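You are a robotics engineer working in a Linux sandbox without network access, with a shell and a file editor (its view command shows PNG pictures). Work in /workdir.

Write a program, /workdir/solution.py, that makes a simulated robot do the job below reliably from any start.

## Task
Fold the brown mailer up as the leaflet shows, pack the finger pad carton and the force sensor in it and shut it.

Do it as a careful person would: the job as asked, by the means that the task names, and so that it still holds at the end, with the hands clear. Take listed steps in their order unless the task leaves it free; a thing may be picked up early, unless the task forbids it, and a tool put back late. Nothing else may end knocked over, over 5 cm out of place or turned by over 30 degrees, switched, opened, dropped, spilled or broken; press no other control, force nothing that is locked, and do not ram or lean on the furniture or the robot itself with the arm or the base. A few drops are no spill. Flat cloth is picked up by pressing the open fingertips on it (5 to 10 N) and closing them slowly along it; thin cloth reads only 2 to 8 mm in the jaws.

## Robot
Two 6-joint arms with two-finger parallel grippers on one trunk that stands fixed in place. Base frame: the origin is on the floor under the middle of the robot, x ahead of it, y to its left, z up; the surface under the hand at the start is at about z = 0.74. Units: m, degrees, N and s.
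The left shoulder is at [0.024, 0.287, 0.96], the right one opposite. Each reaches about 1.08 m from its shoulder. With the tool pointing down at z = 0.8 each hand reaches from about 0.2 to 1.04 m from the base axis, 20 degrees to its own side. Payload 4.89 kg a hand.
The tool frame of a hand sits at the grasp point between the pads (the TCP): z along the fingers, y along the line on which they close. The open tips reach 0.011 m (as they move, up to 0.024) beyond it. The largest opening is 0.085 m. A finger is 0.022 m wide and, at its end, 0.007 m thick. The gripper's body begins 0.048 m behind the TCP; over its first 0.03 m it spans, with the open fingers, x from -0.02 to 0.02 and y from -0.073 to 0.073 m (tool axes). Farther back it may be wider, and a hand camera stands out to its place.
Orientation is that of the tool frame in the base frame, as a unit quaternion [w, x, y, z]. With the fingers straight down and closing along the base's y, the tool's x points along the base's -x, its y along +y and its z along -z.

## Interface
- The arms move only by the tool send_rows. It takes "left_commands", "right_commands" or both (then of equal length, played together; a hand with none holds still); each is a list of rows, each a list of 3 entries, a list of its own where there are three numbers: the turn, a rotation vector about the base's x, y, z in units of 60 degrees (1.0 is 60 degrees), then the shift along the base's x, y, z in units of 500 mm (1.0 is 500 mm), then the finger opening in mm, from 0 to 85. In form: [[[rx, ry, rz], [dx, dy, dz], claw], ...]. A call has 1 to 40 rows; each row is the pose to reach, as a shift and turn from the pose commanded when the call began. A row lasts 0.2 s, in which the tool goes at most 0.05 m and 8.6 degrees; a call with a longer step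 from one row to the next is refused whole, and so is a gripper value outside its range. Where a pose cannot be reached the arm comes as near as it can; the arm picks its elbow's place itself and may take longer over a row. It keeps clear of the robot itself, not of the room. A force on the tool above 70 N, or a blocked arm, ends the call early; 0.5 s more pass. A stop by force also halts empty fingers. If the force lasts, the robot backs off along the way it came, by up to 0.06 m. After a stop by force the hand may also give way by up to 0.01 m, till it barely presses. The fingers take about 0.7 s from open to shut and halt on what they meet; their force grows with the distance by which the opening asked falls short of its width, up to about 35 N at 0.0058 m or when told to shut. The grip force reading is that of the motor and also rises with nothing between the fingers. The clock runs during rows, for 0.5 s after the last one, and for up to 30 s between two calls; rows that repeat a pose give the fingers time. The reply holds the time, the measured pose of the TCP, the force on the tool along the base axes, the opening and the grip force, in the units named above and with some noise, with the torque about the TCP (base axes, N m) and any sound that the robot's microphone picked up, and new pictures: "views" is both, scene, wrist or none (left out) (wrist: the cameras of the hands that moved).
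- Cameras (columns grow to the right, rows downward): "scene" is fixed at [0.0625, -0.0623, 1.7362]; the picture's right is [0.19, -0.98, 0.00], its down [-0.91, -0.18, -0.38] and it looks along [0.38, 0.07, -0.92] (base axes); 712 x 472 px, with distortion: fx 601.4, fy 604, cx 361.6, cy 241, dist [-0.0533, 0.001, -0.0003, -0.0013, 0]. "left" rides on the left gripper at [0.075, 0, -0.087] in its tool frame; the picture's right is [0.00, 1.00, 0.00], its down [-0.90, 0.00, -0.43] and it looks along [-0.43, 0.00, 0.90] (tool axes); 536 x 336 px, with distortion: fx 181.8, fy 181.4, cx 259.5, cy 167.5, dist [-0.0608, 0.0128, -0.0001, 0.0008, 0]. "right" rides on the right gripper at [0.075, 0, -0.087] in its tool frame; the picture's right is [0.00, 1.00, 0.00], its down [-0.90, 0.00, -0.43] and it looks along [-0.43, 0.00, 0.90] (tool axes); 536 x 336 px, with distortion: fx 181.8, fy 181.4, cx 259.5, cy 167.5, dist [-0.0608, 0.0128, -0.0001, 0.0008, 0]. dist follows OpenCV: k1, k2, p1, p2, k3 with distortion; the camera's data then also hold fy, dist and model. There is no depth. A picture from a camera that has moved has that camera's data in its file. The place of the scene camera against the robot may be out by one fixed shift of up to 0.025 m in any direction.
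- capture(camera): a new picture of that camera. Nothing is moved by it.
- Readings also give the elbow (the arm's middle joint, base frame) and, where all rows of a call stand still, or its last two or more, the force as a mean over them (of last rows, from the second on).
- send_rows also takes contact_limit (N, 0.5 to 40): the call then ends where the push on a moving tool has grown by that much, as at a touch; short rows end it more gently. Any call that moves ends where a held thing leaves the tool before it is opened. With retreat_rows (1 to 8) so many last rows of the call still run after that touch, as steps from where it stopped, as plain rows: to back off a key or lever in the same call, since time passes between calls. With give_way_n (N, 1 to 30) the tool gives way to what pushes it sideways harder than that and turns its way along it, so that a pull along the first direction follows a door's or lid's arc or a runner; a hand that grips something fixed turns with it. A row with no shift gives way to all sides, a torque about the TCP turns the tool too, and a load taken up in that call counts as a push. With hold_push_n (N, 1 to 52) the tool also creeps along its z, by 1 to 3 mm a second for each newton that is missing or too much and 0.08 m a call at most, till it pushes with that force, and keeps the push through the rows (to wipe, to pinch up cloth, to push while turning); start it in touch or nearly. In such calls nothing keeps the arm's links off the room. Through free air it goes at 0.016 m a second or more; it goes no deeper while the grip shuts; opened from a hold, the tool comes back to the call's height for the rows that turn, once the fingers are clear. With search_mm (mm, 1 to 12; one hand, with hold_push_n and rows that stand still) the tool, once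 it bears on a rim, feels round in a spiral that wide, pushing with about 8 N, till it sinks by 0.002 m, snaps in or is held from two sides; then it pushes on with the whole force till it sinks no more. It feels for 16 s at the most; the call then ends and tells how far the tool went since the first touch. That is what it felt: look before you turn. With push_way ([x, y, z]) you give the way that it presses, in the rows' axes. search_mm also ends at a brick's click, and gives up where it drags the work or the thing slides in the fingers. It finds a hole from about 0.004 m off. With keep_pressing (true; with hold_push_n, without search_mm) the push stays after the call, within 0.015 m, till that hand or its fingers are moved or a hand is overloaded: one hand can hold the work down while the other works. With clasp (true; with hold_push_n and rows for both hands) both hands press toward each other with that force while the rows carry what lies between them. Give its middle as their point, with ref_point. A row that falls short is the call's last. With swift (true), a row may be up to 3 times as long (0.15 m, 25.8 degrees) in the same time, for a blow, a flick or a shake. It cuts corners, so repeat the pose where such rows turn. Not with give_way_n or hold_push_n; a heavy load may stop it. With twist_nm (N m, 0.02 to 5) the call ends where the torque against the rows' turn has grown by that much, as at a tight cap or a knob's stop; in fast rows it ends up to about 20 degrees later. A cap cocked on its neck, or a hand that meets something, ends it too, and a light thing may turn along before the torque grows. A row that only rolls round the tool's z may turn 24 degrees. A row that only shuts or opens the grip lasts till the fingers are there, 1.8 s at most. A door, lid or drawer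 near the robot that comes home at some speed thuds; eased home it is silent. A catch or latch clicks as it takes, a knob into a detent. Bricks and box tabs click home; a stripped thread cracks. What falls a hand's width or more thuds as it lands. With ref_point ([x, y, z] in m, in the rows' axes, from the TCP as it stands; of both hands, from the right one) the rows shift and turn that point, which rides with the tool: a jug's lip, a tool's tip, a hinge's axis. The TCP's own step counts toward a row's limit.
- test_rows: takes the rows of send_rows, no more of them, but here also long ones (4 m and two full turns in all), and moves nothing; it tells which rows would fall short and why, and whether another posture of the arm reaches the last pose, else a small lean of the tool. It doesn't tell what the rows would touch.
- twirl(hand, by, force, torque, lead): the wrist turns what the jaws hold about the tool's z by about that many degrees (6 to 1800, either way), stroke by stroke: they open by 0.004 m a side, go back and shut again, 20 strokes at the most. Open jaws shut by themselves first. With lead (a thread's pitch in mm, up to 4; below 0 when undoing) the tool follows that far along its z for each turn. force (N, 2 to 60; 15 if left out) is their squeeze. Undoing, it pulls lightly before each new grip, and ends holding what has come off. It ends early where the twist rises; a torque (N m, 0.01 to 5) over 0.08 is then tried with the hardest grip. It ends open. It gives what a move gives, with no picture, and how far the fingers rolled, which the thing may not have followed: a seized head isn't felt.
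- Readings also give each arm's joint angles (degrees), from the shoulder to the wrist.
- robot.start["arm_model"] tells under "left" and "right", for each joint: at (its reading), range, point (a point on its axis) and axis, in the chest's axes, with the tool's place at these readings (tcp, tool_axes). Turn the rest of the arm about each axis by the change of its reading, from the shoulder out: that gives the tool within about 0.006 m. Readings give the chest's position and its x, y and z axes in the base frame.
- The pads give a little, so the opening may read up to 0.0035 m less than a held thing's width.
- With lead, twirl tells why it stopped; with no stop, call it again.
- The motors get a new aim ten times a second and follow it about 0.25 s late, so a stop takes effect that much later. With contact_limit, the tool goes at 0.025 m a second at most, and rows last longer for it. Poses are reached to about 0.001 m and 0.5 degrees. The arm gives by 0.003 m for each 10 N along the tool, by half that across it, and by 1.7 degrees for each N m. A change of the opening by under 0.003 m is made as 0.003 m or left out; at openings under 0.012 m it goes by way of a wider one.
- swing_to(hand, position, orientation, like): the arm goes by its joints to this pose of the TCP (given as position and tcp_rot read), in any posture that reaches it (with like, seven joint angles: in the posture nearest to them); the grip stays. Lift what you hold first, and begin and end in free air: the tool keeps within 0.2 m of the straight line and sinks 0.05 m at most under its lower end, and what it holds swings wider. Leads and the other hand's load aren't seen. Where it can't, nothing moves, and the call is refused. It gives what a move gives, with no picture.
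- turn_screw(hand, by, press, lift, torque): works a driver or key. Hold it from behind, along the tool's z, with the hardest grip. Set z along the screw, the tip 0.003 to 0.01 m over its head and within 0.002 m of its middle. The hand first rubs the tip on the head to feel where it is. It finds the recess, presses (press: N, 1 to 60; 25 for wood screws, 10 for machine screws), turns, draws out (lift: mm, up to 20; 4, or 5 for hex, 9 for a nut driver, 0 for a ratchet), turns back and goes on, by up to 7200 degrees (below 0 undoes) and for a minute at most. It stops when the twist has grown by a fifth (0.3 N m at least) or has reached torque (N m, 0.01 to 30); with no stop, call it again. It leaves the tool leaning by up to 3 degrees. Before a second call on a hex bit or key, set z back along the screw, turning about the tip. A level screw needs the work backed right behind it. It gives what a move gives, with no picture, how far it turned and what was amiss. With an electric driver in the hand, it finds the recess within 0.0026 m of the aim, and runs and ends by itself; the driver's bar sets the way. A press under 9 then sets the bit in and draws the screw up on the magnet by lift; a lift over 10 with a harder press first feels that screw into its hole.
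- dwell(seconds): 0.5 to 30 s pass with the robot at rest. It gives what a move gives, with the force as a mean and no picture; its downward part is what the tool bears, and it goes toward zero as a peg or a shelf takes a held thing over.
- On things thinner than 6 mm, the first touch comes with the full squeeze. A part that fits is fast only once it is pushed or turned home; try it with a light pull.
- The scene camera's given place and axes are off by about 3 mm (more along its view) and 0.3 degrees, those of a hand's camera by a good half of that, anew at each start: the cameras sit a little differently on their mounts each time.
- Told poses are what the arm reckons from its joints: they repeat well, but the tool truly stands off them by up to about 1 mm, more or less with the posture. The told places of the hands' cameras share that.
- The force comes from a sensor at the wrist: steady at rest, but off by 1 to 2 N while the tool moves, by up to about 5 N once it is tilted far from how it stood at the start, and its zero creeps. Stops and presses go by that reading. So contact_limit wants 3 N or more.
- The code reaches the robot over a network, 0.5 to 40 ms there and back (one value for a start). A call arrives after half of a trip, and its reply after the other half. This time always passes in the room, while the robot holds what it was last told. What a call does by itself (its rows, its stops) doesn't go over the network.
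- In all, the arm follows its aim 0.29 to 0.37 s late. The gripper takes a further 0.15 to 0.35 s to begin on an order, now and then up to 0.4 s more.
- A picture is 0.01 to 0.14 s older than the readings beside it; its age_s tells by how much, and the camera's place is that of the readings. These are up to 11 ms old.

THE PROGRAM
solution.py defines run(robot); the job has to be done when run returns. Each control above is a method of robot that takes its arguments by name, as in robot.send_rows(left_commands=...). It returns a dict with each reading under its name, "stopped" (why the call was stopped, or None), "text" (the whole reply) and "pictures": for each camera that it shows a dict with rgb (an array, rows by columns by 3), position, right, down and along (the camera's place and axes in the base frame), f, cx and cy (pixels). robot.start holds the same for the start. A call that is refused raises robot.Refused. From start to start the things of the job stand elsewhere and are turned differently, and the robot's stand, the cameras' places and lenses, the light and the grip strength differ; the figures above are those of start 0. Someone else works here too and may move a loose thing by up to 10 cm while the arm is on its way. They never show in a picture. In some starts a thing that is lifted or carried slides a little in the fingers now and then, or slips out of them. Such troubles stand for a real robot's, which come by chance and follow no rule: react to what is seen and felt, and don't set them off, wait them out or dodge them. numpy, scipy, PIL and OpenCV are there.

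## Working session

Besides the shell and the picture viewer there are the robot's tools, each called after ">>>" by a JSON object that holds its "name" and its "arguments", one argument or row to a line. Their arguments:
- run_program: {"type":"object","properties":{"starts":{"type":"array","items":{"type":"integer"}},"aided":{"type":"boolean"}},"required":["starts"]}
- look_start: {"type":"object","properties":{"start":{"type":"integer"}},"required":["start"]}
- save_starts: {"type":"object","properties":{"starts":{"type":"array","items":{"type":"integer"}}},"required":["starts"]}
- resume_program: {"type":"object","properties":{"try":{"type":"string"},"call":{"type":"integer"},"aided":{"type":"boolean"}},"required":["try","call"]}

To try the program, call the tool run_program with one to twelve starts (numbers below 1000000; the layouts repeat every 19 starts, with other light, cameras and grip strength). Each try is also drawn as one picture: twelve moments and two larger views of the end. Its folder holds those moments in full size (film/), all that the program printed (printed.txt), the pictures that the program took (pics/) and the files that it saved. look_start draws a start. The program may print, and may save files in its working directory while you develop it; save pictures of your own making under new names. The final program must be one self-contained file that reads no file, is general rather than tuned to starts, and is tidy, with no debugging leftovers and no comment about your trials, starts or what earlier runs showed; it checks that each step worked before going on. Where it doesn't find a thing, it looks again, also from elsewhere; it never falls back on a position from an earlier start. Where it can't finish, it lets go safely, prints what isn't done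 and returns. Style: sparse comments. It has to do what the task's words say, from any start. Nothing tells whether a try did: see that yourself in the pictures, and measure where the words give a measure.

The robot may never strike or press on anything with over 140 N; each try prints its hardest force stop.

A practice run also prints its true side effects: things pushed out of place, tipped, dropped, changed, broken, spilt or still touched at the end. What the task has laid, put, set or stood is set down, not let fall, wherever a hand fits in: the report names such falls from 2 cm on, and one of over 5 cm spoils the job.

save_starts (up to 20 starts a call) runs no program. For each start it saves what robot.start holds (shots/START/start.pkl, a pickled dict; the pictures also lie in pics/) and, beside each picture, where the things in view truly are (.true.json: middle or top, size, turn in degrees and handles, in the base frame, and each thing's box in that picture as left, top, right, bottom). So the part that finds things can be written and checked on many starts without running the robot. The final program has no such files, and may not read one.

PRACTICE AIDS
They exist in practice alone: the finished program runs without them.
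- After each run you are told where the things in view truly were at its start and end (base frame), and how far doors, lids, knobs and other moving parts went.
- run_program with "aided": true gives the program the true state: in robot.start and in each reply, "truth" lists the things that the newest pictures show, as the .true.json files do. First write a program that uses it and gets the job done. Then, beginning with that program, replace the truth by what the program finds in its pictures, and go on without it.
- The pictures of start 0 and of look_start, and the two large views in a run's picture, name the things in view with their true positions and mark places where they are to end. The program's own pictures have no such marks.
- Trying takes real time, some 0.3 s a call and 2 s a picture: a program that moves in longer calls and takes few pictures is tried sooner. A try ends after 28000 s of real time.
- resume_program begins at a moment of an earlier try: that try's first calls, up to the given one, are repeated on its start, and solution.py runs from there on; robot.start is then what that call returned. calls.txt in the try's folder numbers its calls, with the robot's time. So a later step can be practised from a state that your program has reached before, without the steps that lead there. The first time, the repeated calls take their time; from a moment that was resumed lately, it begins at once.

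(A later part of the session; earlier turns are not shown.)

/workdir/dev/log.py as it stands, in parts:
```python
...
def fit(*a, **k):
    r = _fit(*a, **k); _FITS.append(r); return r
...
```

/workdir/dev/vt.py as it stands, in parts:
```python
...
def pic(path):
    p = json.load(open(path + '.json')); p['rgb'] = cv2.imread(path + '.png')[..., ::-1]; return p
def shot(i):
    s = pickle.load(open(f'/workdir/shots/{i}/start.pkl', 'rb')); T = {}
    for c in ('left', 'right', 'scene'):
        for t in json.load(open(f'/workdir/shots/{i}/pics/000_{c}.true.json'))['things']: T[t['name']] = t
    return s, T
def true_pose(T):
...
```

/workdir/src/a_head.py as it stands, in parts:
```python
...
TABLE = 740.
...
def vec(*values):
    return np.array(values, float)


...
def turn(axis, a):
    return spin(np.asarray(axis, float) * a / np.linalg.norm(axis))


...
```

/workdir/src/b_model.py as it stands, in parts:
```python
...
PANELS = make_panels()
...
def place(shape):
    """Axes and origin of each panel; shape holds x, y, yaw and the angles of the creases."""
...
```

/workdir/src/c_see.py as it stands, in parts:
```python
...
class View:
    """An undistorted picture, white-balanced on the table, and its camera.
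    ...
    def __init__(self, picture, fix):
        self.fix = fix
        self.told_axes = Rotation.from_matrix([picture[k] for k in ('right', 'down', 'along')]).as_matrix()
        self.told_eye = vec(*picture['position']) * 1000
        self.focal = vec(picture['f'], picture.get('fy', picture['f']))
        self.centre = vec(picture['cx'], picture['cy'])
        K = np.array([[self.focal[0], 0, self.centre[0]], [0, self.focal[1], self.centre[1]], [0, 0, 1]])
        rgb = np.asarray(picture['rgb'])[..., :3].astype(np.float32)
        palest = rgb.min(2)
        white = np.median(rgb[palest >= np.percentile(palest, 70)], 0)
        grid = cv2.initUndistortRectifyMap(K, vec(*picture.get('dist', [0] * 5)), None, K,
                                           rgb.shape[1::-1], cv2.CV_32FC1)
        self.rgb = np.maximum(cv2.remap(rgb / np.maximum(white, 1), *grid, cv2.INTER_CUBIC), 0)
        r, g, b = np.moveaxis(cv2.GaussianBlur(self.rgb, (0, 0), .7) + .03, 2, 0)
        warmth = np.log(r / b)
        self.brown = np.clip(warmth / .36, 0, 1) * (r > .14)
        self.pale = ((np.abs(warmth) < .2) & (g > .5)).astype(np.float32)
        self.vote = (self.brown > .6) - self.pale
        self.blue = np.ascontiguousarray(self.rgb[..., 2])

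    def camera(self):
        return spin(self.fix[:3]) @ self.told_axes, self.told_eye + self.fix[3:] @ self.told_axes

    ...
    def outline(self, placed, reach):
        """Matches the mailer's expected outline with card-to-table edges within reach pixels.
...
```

```bash
cd /workdir; cat dev/vt.py; ls; ls runs 2>/dev/null | tail -5
```

```text
import pickle, sys, json, glob, time, numpy as np, cv2
np.set_printoptions(precision=2, suppress=True, linewidth=170)
for f in sorted(glob.glob('/workdir/src/[a-d]_*.py')): exec(compile(open(f).read(), f, 'exec'))
def pic(path):
    p = json.load(open(path + '.json')); p['rgb'] = cv2.imread(path + '.png')[..., ::-1]; return p
def shot(i):
    s = pickle.load(open(f'/workdir/shots/{i}/start.pkl', 'rb')); T = {}
    for c in ('left', 'right', 'scene'):
        for t in json.load(open(f'/workdir/shots/{i}/pics/000_{c}.true.json'))['things']: T[t['name']] = t
    return s, T
def true_pose(T):
    m = T['brown mailer']; P, Q = [(0, 0)], [m['centre'][:2]]
    pv = {'front wall': (0, -46.4), 'back wall': (0, 46.4), 'left outer wall': (-93.3, 0), 'right outer wall': (93.3, 0), 'lid': (0, 109.3), 'tuck flap': (0, 199.1), 'left wall top': (-156.3, 0), 'right wall top': (156.3, 0), 'left inner wall': (-163.1, 0), 'right inner wall': (163.1, 0)}
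    for k, t in T.items():
        n = k.replace('brown mailer ', '')
        if n in pv and t['pivot'][2] < .7425: P.append(pv[n]); Q.append(t['pivot'][:2])
    P = np.array(P, float); Q = np.array(Q) * 1000; a, b = P - P.mean(0), Q - Q.mean(0)
    yaw = np.degrees(np.arctan2((a[:, 0] * b[:, 1] - a[:, 1] * b[:, 0]).sum(), (a * b).sum())) if len(P) > 1 else m['yaw']
    yaw = m['yaw'] + np.clip(wrap(yaw - m['yaw']), -.5, .5)
    c = Q.mean(0) - turn(Z, yaw)[:2, :2] @ P.mean(0)
    return dict(x=c[0], y=c[1], yaw=yaw)
def draw(v, shape, k=2, reach=3, crop=True):
    im = cv2.resize(np.clip(v.rgb[..., ::-1] * 190, 0, 255).astype(np.uint8), None, fx=k, fy=k, interpolation=cv2.INTER_CUBIC)
    pl = place(shape); allp = []
    for n, (R, t) in pl.items():
        q = v.project(np.c_[PANELS[n][3], np.zeros(len(PANELS[n][3]))] @ R.T + t); allp.append(q)
        cv2.polylines(im, [np.round(((np.clip(q, -2000, 2000) + .5) * k - .5) * 16).astype(np.int32)], True, (255, 200, 0), 1, cv2.LINE_AA, 4)
    panel, pts, nr, px, n = v.outline(pl, reach)
    m = ((v.project(to_world(pl, panel, pts)) - px) * nr).sum(1)
    for p, e in zip(px, m): cv2.circle(im, tuple(np.round(((p + .5) * k - .5) * 16).astype(int).tolist()), 20, (0, 255, 0) if abs(e) < .5 else (0, 255, 255) if abs(e) < 1 else (0, 0, 255), -1, cv2.LINE_AA, 4)
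    return im
def sheet(ims, cols, out='/workdir/v/a.png', W=None):
    W = W or min(1700 // cols, max(i.shape[1] for i in ims)); ims = [cv2.resize(i, (W, int(i.shape[0] * W / i.shape[1])), interpolation=cv2.INTER_AREA) for i in ims]
    H = max(i.shape[0] for i in ims); S = np.zeros((-(-len(ims) // cols) * H, cols * W, 3), np.uint8)
    for k, i in enumerate(ims): S[k // cols * H:k // cols * H + i.shape[0], k % cols * W:(k % cols + 1) * W] = i
    cv2.imwrite(out, S)
__pycache__
dev
pics
runs
shots
solution.py
src
start0
v
034_start17
034_start2
034_start4
034_start5
034_start8
```

```bash
cd /workdir; ls runs/034_start8 runs/034_start8/pics | head -30; grep -n "pinch\|look\|lay_out" runs/034_start8/log.txt | cut -c1-230 | head -40; cat runs/034_start8/pics/$(ls runs/034_start8/pics | grep json | head -1)
```

```text
runs/034_start8:
calls.txt
film
film.png
log.txt
pics
printed.txt
solution.py
states.txt

runs/034_start8/pics:
000_left.json
000_left.png
000_right.json
000_right.png
000_scene.json
000_scene.png
002_left.json
002_left.png
003_right.json
003_right.png
007_left.json
007_left.png
008_right.json
008_right.png
010_left.json
010_left.png
011_right.json
011_right.png
012_scene.json
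15:[11 13s] > lay_out 
33:[25 34s]     lay_out 805 s 8 l [-260.1  547.5  249.4] o83.1 F[ 0.8 -1.1 -1.7] r [ 106.8 -268.1  250.1] o85.0 F[-0.6  0.3 -0.9] 
34:[25 34s] > pinch right
35:[26 37s]     pinch 777 s 9 l [-259.9  547.7  249.9] o83.1 F[ 1.3 -0.9 -1.3] r [218.5   3.7 132.7] o85.0 F[-0.6 -0.4  1. ] 
36:[28 37s] look right scene [ 496.6 -137.5  -19.1]  agree 0.64 doubt [0.3 0.2 0.1] fits 1 | ERR [-0.4 -0.3  0.1] z-0 t0 
37:[29 38s]     pinch 777 s 4 l [-259.5  547.5  249.8] o83.1 F[ 1.1 -0.9 -1.3] r [219.3   3.2  48.5] o85.0 F[-0.6  0.2  1.5] 
38:[31 38s] look right scene [ 496.7 -137.5  -19. ]  agree 0.67 doubt [0.2 0.2 0.1] fits 1 | ERR [-0.3 -0.3  0.2] z-0 t0 
39:[32 40s]     pinch 781 s 2 l [-259.2  547.7  249.8] o83.1 F[ 1.1 -1.  -1.1] r [219.    3.1  25.4] o85.0 F[-1.  -0.4  2. ] 
40:[33 41s]     pinch 782 s 1 l [-259.2  547.7  249.8] o83.1 F[ 1.1 -0.9 -1.2] r [218.9   3.4   9. ] o85.0 F[-0.6 -0.2  1.1] 
41:[34 42s]     pinch 785 s 5 l [-259.2  547.7  249.8] o83.1 F[ 1.2 -1.2 -1.3] r [219.3   3.1   3.5] o85.0 F[-0.7  0.1  1.4] stopped in row 5 (right hand): the force on the tool changed by as much as was asked; the 
43:[35 46s]     pinch 789 s 12 l [-259.3  547.6  249.8] o83.1 F[ 1.1 -1.1 -1.3] r [219.2  -1.5   2.5] o80.7 F[-0.4 -1.6  5.7] 
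44:[36 48s]     lay_out 815 s 2 l [-259.2  547.7  249.7] o83.1 F[ 1.2 -1.1 -1.1] r [219.4  -1.7   3.9] o85.0 F[-0.2  0.3 -0.3] 
45:[37 50s]     lay_out 816 s 6 l [-259.1  547.7  249.7] o83.1 F[ 1.3 -1.  -1.3] r [218.8  -1.7 189.1] o85.0 F[0.6 0.5 0.3] 
46:[38 51s]     lay_out 805 s 1 l [-259.2  547.7  249.8] o83.1 F[ 1.3 -0.9 -1.3] r [218.8  -1.8 189.1] o85.0 F[0.7 0.1 0.6] 
47:[38 51s] > pinch right
48:[39 52s]     pinch 777 s 3 l [-259.3  547.7  249.8] o83.1 F[ 1.1 -1.1 -1.2] r [219.3   3.8 133.4] o85.0 F[-0.4  0.1  0.3] 
49:[41 52s] look right scene [ 496.9 -137.3  -18.9]  agree 0.64 doubt [0.2 0.2 0.1] fits 1 | ERR [-0.7 -0.1  0. ] z0 t0 
50:[42 54s]     pinch 777 s 4 l [-258.4  547.8  249.8] o83.1 F[ 1.3 -0.9 -1.4] r [219.2   3.2  48.8] o85.0 F[-0.7  0.4  0.9] 
51:[44 54s] look right scene [ 497.1 -137.3  -18.9]  agree 0.59 doubt [0.2 0.2 0.1] fits 1 | ERR [-0.5 -0.1  0.1] z0 t0 
52:[45 55s]     pinch 781 s 2 l [-258.3  547.9  249.8] o83.1 F[ 1.2 -0.9 -1.4] r [219.1   3.3  25.3] o85.0 F[-0.9  0.   0.3] 
53:[46 56s]     pinch 782 s 1 l [-258.2  547.9  249.7] o83.1 F[ 1.1 -0.9 -1.6] r [218.9   3.1   9.1] o85.0 F[-0.2  0.   0.7] 
54:[47 58s]     pinch 785 s 5 l [-258.3  547.9  249.8] o83.1 F[ 1.1 -0.9 -1.3] r [219.    3.8   3.9] o85.0 F[-1.7 -1.1  1.6] stopped in row 5 (right hand): the force on the tool changed by as much as was asked; the 
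55:[48 61s]     pinch 789 s 12 l [-258.5  547.8  249.8] o83.1 F[ 1.1 -0.6 -1.6] r [219.2  -2.2   2.9] o79.2 F[-2.8 -1.3  7.2] 
56:[49 63s]     lay_out 815 s 2 l [-258.3  547.9  249.7] o83.1 F[ 1.2 -0.8 -1.7] r [219.4  -2.3   4.7] o85.0 F[-0.5 -0.2  0.2] 
57:[50 65s]     lay_out 816 s 6 l [-258.3  547.9  249.7] o83.1 F[ 1.1 -0.6 -1.4] r [218.8  -2.2 189.1] o85.0 F[ 0.   0.  -0.2] 
58:[51 66s]     lay_out 805 s 1 l [-258.3  547.9  249.8] o83.1 F[ 1.1 -0.5 -1.3] r [218.9  -2.1 189. ] o85.0 F[ 0.1 -0.1 -0.1] 
59:[51 66s] > pinch right
60:[52 67s]     pinch 777 s 3 l [-258.3  547.9  249.8] o83.1 F[ 1.  -0.9 -1.1] r [218.7   3.1 133.5] o85.0 F[-0.3 -0.5  0. ] 
61:[54 67s] look right scene [ 497.  -137.8  -19.1]  agree 0.63 doubt [0.3 0.2 0.1] fits 1 | ERR [-0.3 -0.1  0. ] z0 t0 
62:[55 69s]     pinch 777 s 4 l [-260.7  547.3  249.8] o83.1 F[ 0.5 -0.4 -1.1] r [219.1   3.9  48.2] o85.0 F[-0.5  1.1  0.8] 
63:[57 69s] look right scene [ 496.9 -137.8  -19.1]  agree 0.67 doubt [0.2 0.2 0.1] fits 1 | ERR [-0.3 -0.1  0.1] z0 t0 
64:[58 70s]     pinch 781 s 2 l [-260.5  547.4  249.8] o83.1 F[ 0.4 -0.8 -1.3] r [219.1   3.9  25.1] o85.0 F[0.3 0.5 0.6] 
65:[59 71s]     pinch 782 s 1 l [-260.5  547.4  249.8] o83.1 F[ 0.6 -0.5 -1.3] r [219.    3.8   9.3] o85.0 F[-0.3  0.1  0.5] 
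66:[60 73s]     pinch 785 s 5 l [-260.5  547.4  249.8] o83.1 F[ 0.7 -0.7 -1.3] r [219.    3.9   3.6] o85.0 F[-0.9 -0.6  1.2] stopped in row 5 (right hand): the force on the tool changed by as much as was asked; the 
67:[61 76s]     pinch 789 s 12 l [-260.6  547.3  249.8] o83.1 F[ 0.8 -0.6 -1.1] r [219.4  -2.    3.2] o79.6 F[-1.4  0.5  5.9] 
68:[62 78s]     lay_out 815 s 2 l [-260.5  547.4  249.7] o83.1 F[ 0.6 -0.6 -1.2] r [219.6  -1.9   4.8] o85.0 F[-0.4  0.   0.2] 
69:[63 80s]     lay_out 816 s 6 l [-260.4  547.4  249.7] o83.1 F[ 0.7 -0.9 -1.2] r [219.1  -2.1 189.5] o85.0 F[-0.5  0.4  0.4] 
70:[64 81s]     lay_out 805 s 1 l [-260.5  547.4  249.8] o83.1 F[ 0.8 -0.7 -1.4] r [219.1  -2.  189.3] o85.0 F[-0.1  0.2 -0.1] 
71:[64 81s] > pinch right
72:[65 82s]     pinch 777 s 3 l [-260.5  547.4  249.8] o83.1 F[ 0.9 -0.8 -1.3] r [219.3   3.3 132.9] o85.0 F[0.1 0.5 0.2] 
{"position": [0.566, 0.0758, 1.065], "right": [-0.0011, 1.0, -0.0003], "down": [0.9026, 0.0011, 0.4303], "along": [0.4303, 0.0001, -0.9026], "f": 181.8, "cx": 259.5, "cy": 167.5, "fy": 181.4, "dist": [-0.0608, 0.0128, -0.0001, 0.0008, 0], "model": "radial", "age_s": 0.021}
```

```bash
cd /workdir; grep -h "pinch" runs/034_start{0,7,17,9,11,14,16}/log.txt 2>/dev/null | cut -c1-170 | head -60; ls runs | tr '\n' ' '
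```

```text
[38 52s] > pinch left
[39 56s]     pinch 777 s 12 l [-219.     3.5  133.4] o85.1 F[ 0.7 -0.2  0.5] r [309.5 227.5 250.1] o85.1 F[ 0.3  0.5 -1.3] 
[42 57s]     pinch 777 s 4 l [-218.6    3.7   47.9] o85.1 F[ 0.5 -0.1  0.4] r [309.6 227.8 250.1] o85.1 F[ 0.4  0.7 -1.3] 
[45 58s]     pinch 781 s 2 l [-218.6    3.7   25.6] o85.1 F[ 0.5 -0.2  0.6] r [309.6 227.5 250.1] o85.1 F[ 0.5  0.5 -1.4] 
[46 60s]     pinch 782 s 1 l [-218.6    3.8    9.2] o85.1 F[0.5 0.1 0.7] r [309.6 227.5 250.1] o85.1 F[ 0.4  0.6 -1.4] 
[47 61s]     pinch 785 s 5 l [-218.7    4.4    3. ] o85.1 F[0.2 0.  1.6] r [309.6 227.5 250.1] o85.1 F[ 0.3  0.4 -1.5] stopped in row 5 (left hand): the force on the tool
[48 65s]     pinch 789 s 12 l [-218.9   -2.6    0.5] o82.9 F[-0.2  0.2  0.5] r [309.6 227.5 250.1] o85.1 F[ 0.3  0.7 -1.4] 
[12 19s] > pinch right
[13 21s]     pinch 777 s 10 l [-208.7  540.5  250.7] o85.3 F[-0.1  0.2  0.9] r [219.1   3.4 133. ] o85.3 F[0.2 0.1 0.3] 
[16 23s]     pinch 777 s 4 l [-206.9  540.7  250.7] o85.3 F[-0.2  0.   0.9] r [219.    3.7  48. ] o85.3 F[0.5 0.  0.5] 
[19 24s]     pinch 781 s 2 l [-206.5  540.3  250.6] o85.3 F[0.2 0.3 0.9] r [219.2   3.3  25.2] o85.3 F[0.3 0.5 0.2] 
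[20 26s]     pinch 782 s 1 l [-206.6  540.4  250.6] o85.3 F[0.  0.4 0.9] r [219.3   3.5   9.7] o85.3 F[0.9 0.1 0.6] 
[21 27s]     pinch 785 s 5 l [-206.5  540.3  250.6] o85.3 F[-0.2  0.4  0.7] r [219.2   3.2   3.5] o85.3 F[ 0.5 -0.3  0.8] stopped in row 5 (right hand): the force on the 
[22 31s]     pinch 789 s 12 l [-206.5  540.3  250.6] o85.3 F[-0.2  0.5  0.9] r [218.6  -1.9   1.3] o82.9 F[ 0.6 -0.5  1.2] 
[32 48s] > pinch left
[33 52s]     pinch 777 s 16 l [-218.5    3.4  133.4] o85.3 F[ 0.1  0.9 -0.3] r [462.9  12.4 249.8] o85.3 F[-0.3 -0.2  0.8] 
[36 54s]     pinch 777 s 4 l [-218.9    3.6   48.6] o85.3 F[0.3 0.1 0.7] r [463.1  12.4 249.9] o85.3 F[-0.3 -0.2  0.6] 
[39 55s]     pinch 781 s 2 l [-219.1    3.8   25.7] o85.3 F[0.5 0.4 0.7] r [462.7  12.6 249.8] o85.3 F[-0.4 -0.3  0.6] 
[40 56s]     pinch 782 s 1 l [-218.9    3.5    9.7] o85.3 F[0.1 0.2 0.4] r [462.7  12.6 249.9] o85.3 F[-0.6 -0.2  0.6] 
[41 58s]     pinch 785 s 5 l [-218.8    3.7    3.6] o85.3 F[0.3 0.1 0.3] r [462.8  12.6 249.8] o85.3 F[-0.4 -0.3  0.4] stopped in row 5 (left hand): the force on the tool
[42 62s]     pinch 789 s 12 l [-218.6   -2.     1.1] o82.9 F[ 0.4 -0.3  0.2] r [462.7  12.6 249.9] o85.3 F[-0.6 -0.3  0.7] 
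[39 53s] > pinch left
[40 56s]     pinch 777 s 13 l [-219.     3.3  133.2] o85.1 F[-0.3  0.4 -0.6] r [358.9  95.5 250.7] o85.1 F[-0.5  0.6  0. ] 
[43 58s]     pinch 777 s 4 l [-219.2    3.3   47.9] o85.1 F[ 0.1  0.5 -0.5] r [358.9  95.4 250.8] o85.1 F[-0.5  0.8  0.1] 
[46 59s]     pinch 781 s 2 l [-219.2    3.3   25.5] o85.1 F[-0.2  0.4 -0.5] r [358.8  95.4 250.8] o85.1 F[-0.3  0.7  0.4] 
[47 60s]     pinch 782 s 1 l [-219.     3.5    9.4] o85.1 F[-0.3  0.5 -0.5] r [358.8  95.4 250.8] o85.1 F[-0.4  0.6  0.5] 
[48 62s]     pinch 785 s 5 l [-219.2    4.2    3.7] o85.1 F[-0.4  0.6  0.4] r [358.8  95.4 250.8] o85.1 F[-0.4  0.6  0.4] stopped in row 5 (left hand): the force on the t
[49 65s]     pinch 789 s 12 l [-218.7   -2.2    0.9] o82.8 F[-0.3  0.4 -0.1] r [358.8  95.5 250.8] o85.1 F[-0.4  0.6  0. ] 
[25 35s] > pinch left
[26 38s]     pinch 777 s 10 l [-219.1    3.6  132.6] o85.2 F[ 0.1 -0.1 -0.1] r [300.8 246.3 250.4] o85.2 F[1.  2.  0.8] 
[29 39s]     pinch 777 s 4 l [-218.7    3.4   47.6] o85.2 F[-0.1 -0.2  0.2] r [300.6 246.6 250.4] o85.2 F[1.  2.  0.9] 
[32 41s]     pinch 781 s 2 l [-219.3    3.8   24.9] o85.2 F[-0.4 -0.4 -0.1] r [300.6 246.2 250.4] o85.2 F[1.1 2.1 0.8] 
[33 42s]     pinch 782 s 1 l [-219.2    4.1    9.1] o85.2 F[-0.2 -0.4  0.3] r [300.6 246.2 250.4] o85.2 F[1.2 2.  0.7] 
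[34 44s]     pinch 785 s 5 l [-219.2    4.2    3.7] o85.2 F[-0.4 -0.4  0.5] r [300.6 246.2 250.4] o85.2 F[1.1 1.9 0.7] stopped in row 5 (left hand): the force on the tool
[35 48s]     pinch 789 s 12 l [-219.1   -2.4    1. ] o82.8 F[ 0.  -0.5  0.4] r [300.6 246.2 250.4] o85.2 F[1.1 1.9 0.7] 
002_start0 003_start0 004_start0 005_start0 006_start0 007_start0 008_start0 009_start0 010_start0 011_start0 012_start0 013_start7 014_start7 015_start7 016_start7 017_start7 018_start7 019_start14 019_start2 019_start26 019_start9 020_start7 021_start7 022_start7 023_start7 024_start7 025_start7 026_start7 027_start7 028_start7 029_start7 030_start7 031_start7 032_start7 033_start7 034_start1 034_start11 034_start13 034_start14 034_start16 034_start17 034_start2 034_start4 034_start5 034_start8 
```

```bash
cd /workdir
cat > dev/t_cal.py <<'E'
exec(open('/workdir/dev/vt.py').read())
import os
HC=[.3]*3+[2.5]*3; SC=[.5]*3+[20]*3
def calviews(st, off, fixes):
    d=f'/workdir/runs/034_start{st}/pics/'; names=sorted(f[:-5] for f in os.listdir(d) if f.endswith('.json') and 'true' not in f)
    names=[n for n in names if not n.startswith('000')]
    k=next(i for i,n in enumerate(names) if 'scene' in n); names=names[k-6:k+1]
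    vs=[]
    for n in names:
        p=pic(d+n); p['cx']+=off; p['cy']+=off; vs.append(View(p,fixes[n[4:]]))
    return vs
if __name__=='__main__':
  for off in (0,-.5):
    F=[];E=[]
    for st in (1,2,4,5,8,11,13,14,16,17):
        fixes={c:np.zeros(6) for c in ('scene','left','right')}
        vs=calviews(st,off,fixes); s,T=shot(st); tp=true_pose(T)
        sh,ag,_=fit(vs,tp,{'x':30,'y':30,'yaw':5},[(f,SC if c=='scene' else HC) for c,f in fixes.items()],reaches=(20,12,8,5,3,2,2))
        e=vec(*(sh[k]-tp[k] for k in ('x','y','yaw'))); F+= [fixes['left'],fixes['right']]; E.append([*e,ag])
    print(off,'fix mean',np.mean(F,0),'sd',np.std(F,0)); print(' err mean',np.mean(E,0),'sd',np.std(E,0))
E
python3 dev/t_cal.py
```

```text
0 fix mean [ 0.09 -0.11  0.03  0.21  1.16 -0.16] sd [0.11 0.14 0.21 1.25 1.11 2.03]
 err mean [-0.36 -0.25 -0.    0.73] sd [0.5  0.37 0.22 0.04]
-0.5 fix mean [ 0.   -0.03  0.02 -0.23  0.82 -0.12] sd [0.1  0.13 0.21 1.27 1.06 2.06]
 err mean [-0.35 -0.15 -0.    0.74] sd [0.55 0.38 0.22 0.04]
```

```bash
cd /workdir; sed -i "s/self.centre = vec(picture\['cx'\], picture\['cy'\])/self.centre = vec(picture['cx'], picture['cy']) - .5/" src/c_see.py
cat > dev/t_out.py <<'E'
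exec(open('/workdir/dev/t_cal.py').read().split("if __name__")[0])
P=[]
for st in (1,2,4,5,8,11,14,16,17):
    fixes={c:np.zeros(6) for c in ('scene','left','right')}
    vs=calviews(st,0,fixes); s,T=shot(st); tp=true_pose(T)
    sh,ag,_=fit(vs,tp,{'x':.3,'y':.3,'yaw':.3},[(f,SC if c=='scene' else HC) for c,f in fixes.items()],reaches=(20,12,8,5,3,2,2))
    for v in vs[:4]:
        pl=place(sh); panel,pts,nr,px,n=v.outline(pl,5)
        axes,eye=v.camera(); ray=np.c_[(px-v.centre)/v.focal,np.ones(len(px))]@axes
        z=TABLE+1.5+pts[:,2]; w=eye+ray*((z-eye[2])/ray[:,2])[:,None]
        d=np.linalg.norm(w-eye,axis=1)
        l=(w-vec(sh['x'],sh['y'],0))@turn(Z,sh['yaw'])
        P+=[(*q[:2],p[2]) for q,p,dd in zip(l,pts,d) if dd<330]
P=np.array(P); np.save('/workdir/v/outl.npy',P); print(P.shape)
k=4; im=np.full((400*k,250*k,3),255,np.uint8)
f=lambda x,y:(int((x+5)*k*16),int((270-y)*k*16))
for x in range(0,250,10): cv2.line(im,f(x,-130),f(x,270),(225,225,225) if x%50 else (170,170,170),1,8,4)
for y in range(-130,270,10): cv2.line(im,f(-5,y),f(250,y),(225,225,225) if y%50 else (170,170,170),1,8,4)
for n,p in PANELS.items(): cv2.polylines(im,[np.array([f(*q) for q in p[3]],np.int32)],True,(0,180,0),1,cv2.LINE_AA,4)
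for x,y,z in P: cv2.circle(im,f(abs(x),y),12,(0,0,255) if z>0 else (255,0,0),-1,cv2.LINE_AA,4)
cv2.imwrite('/workdir/v/a.png',np.hstack([im[:200*k],im[200*k:]]))
E
python3 dev/t_out.py
```

```text
(3761, 3)
```

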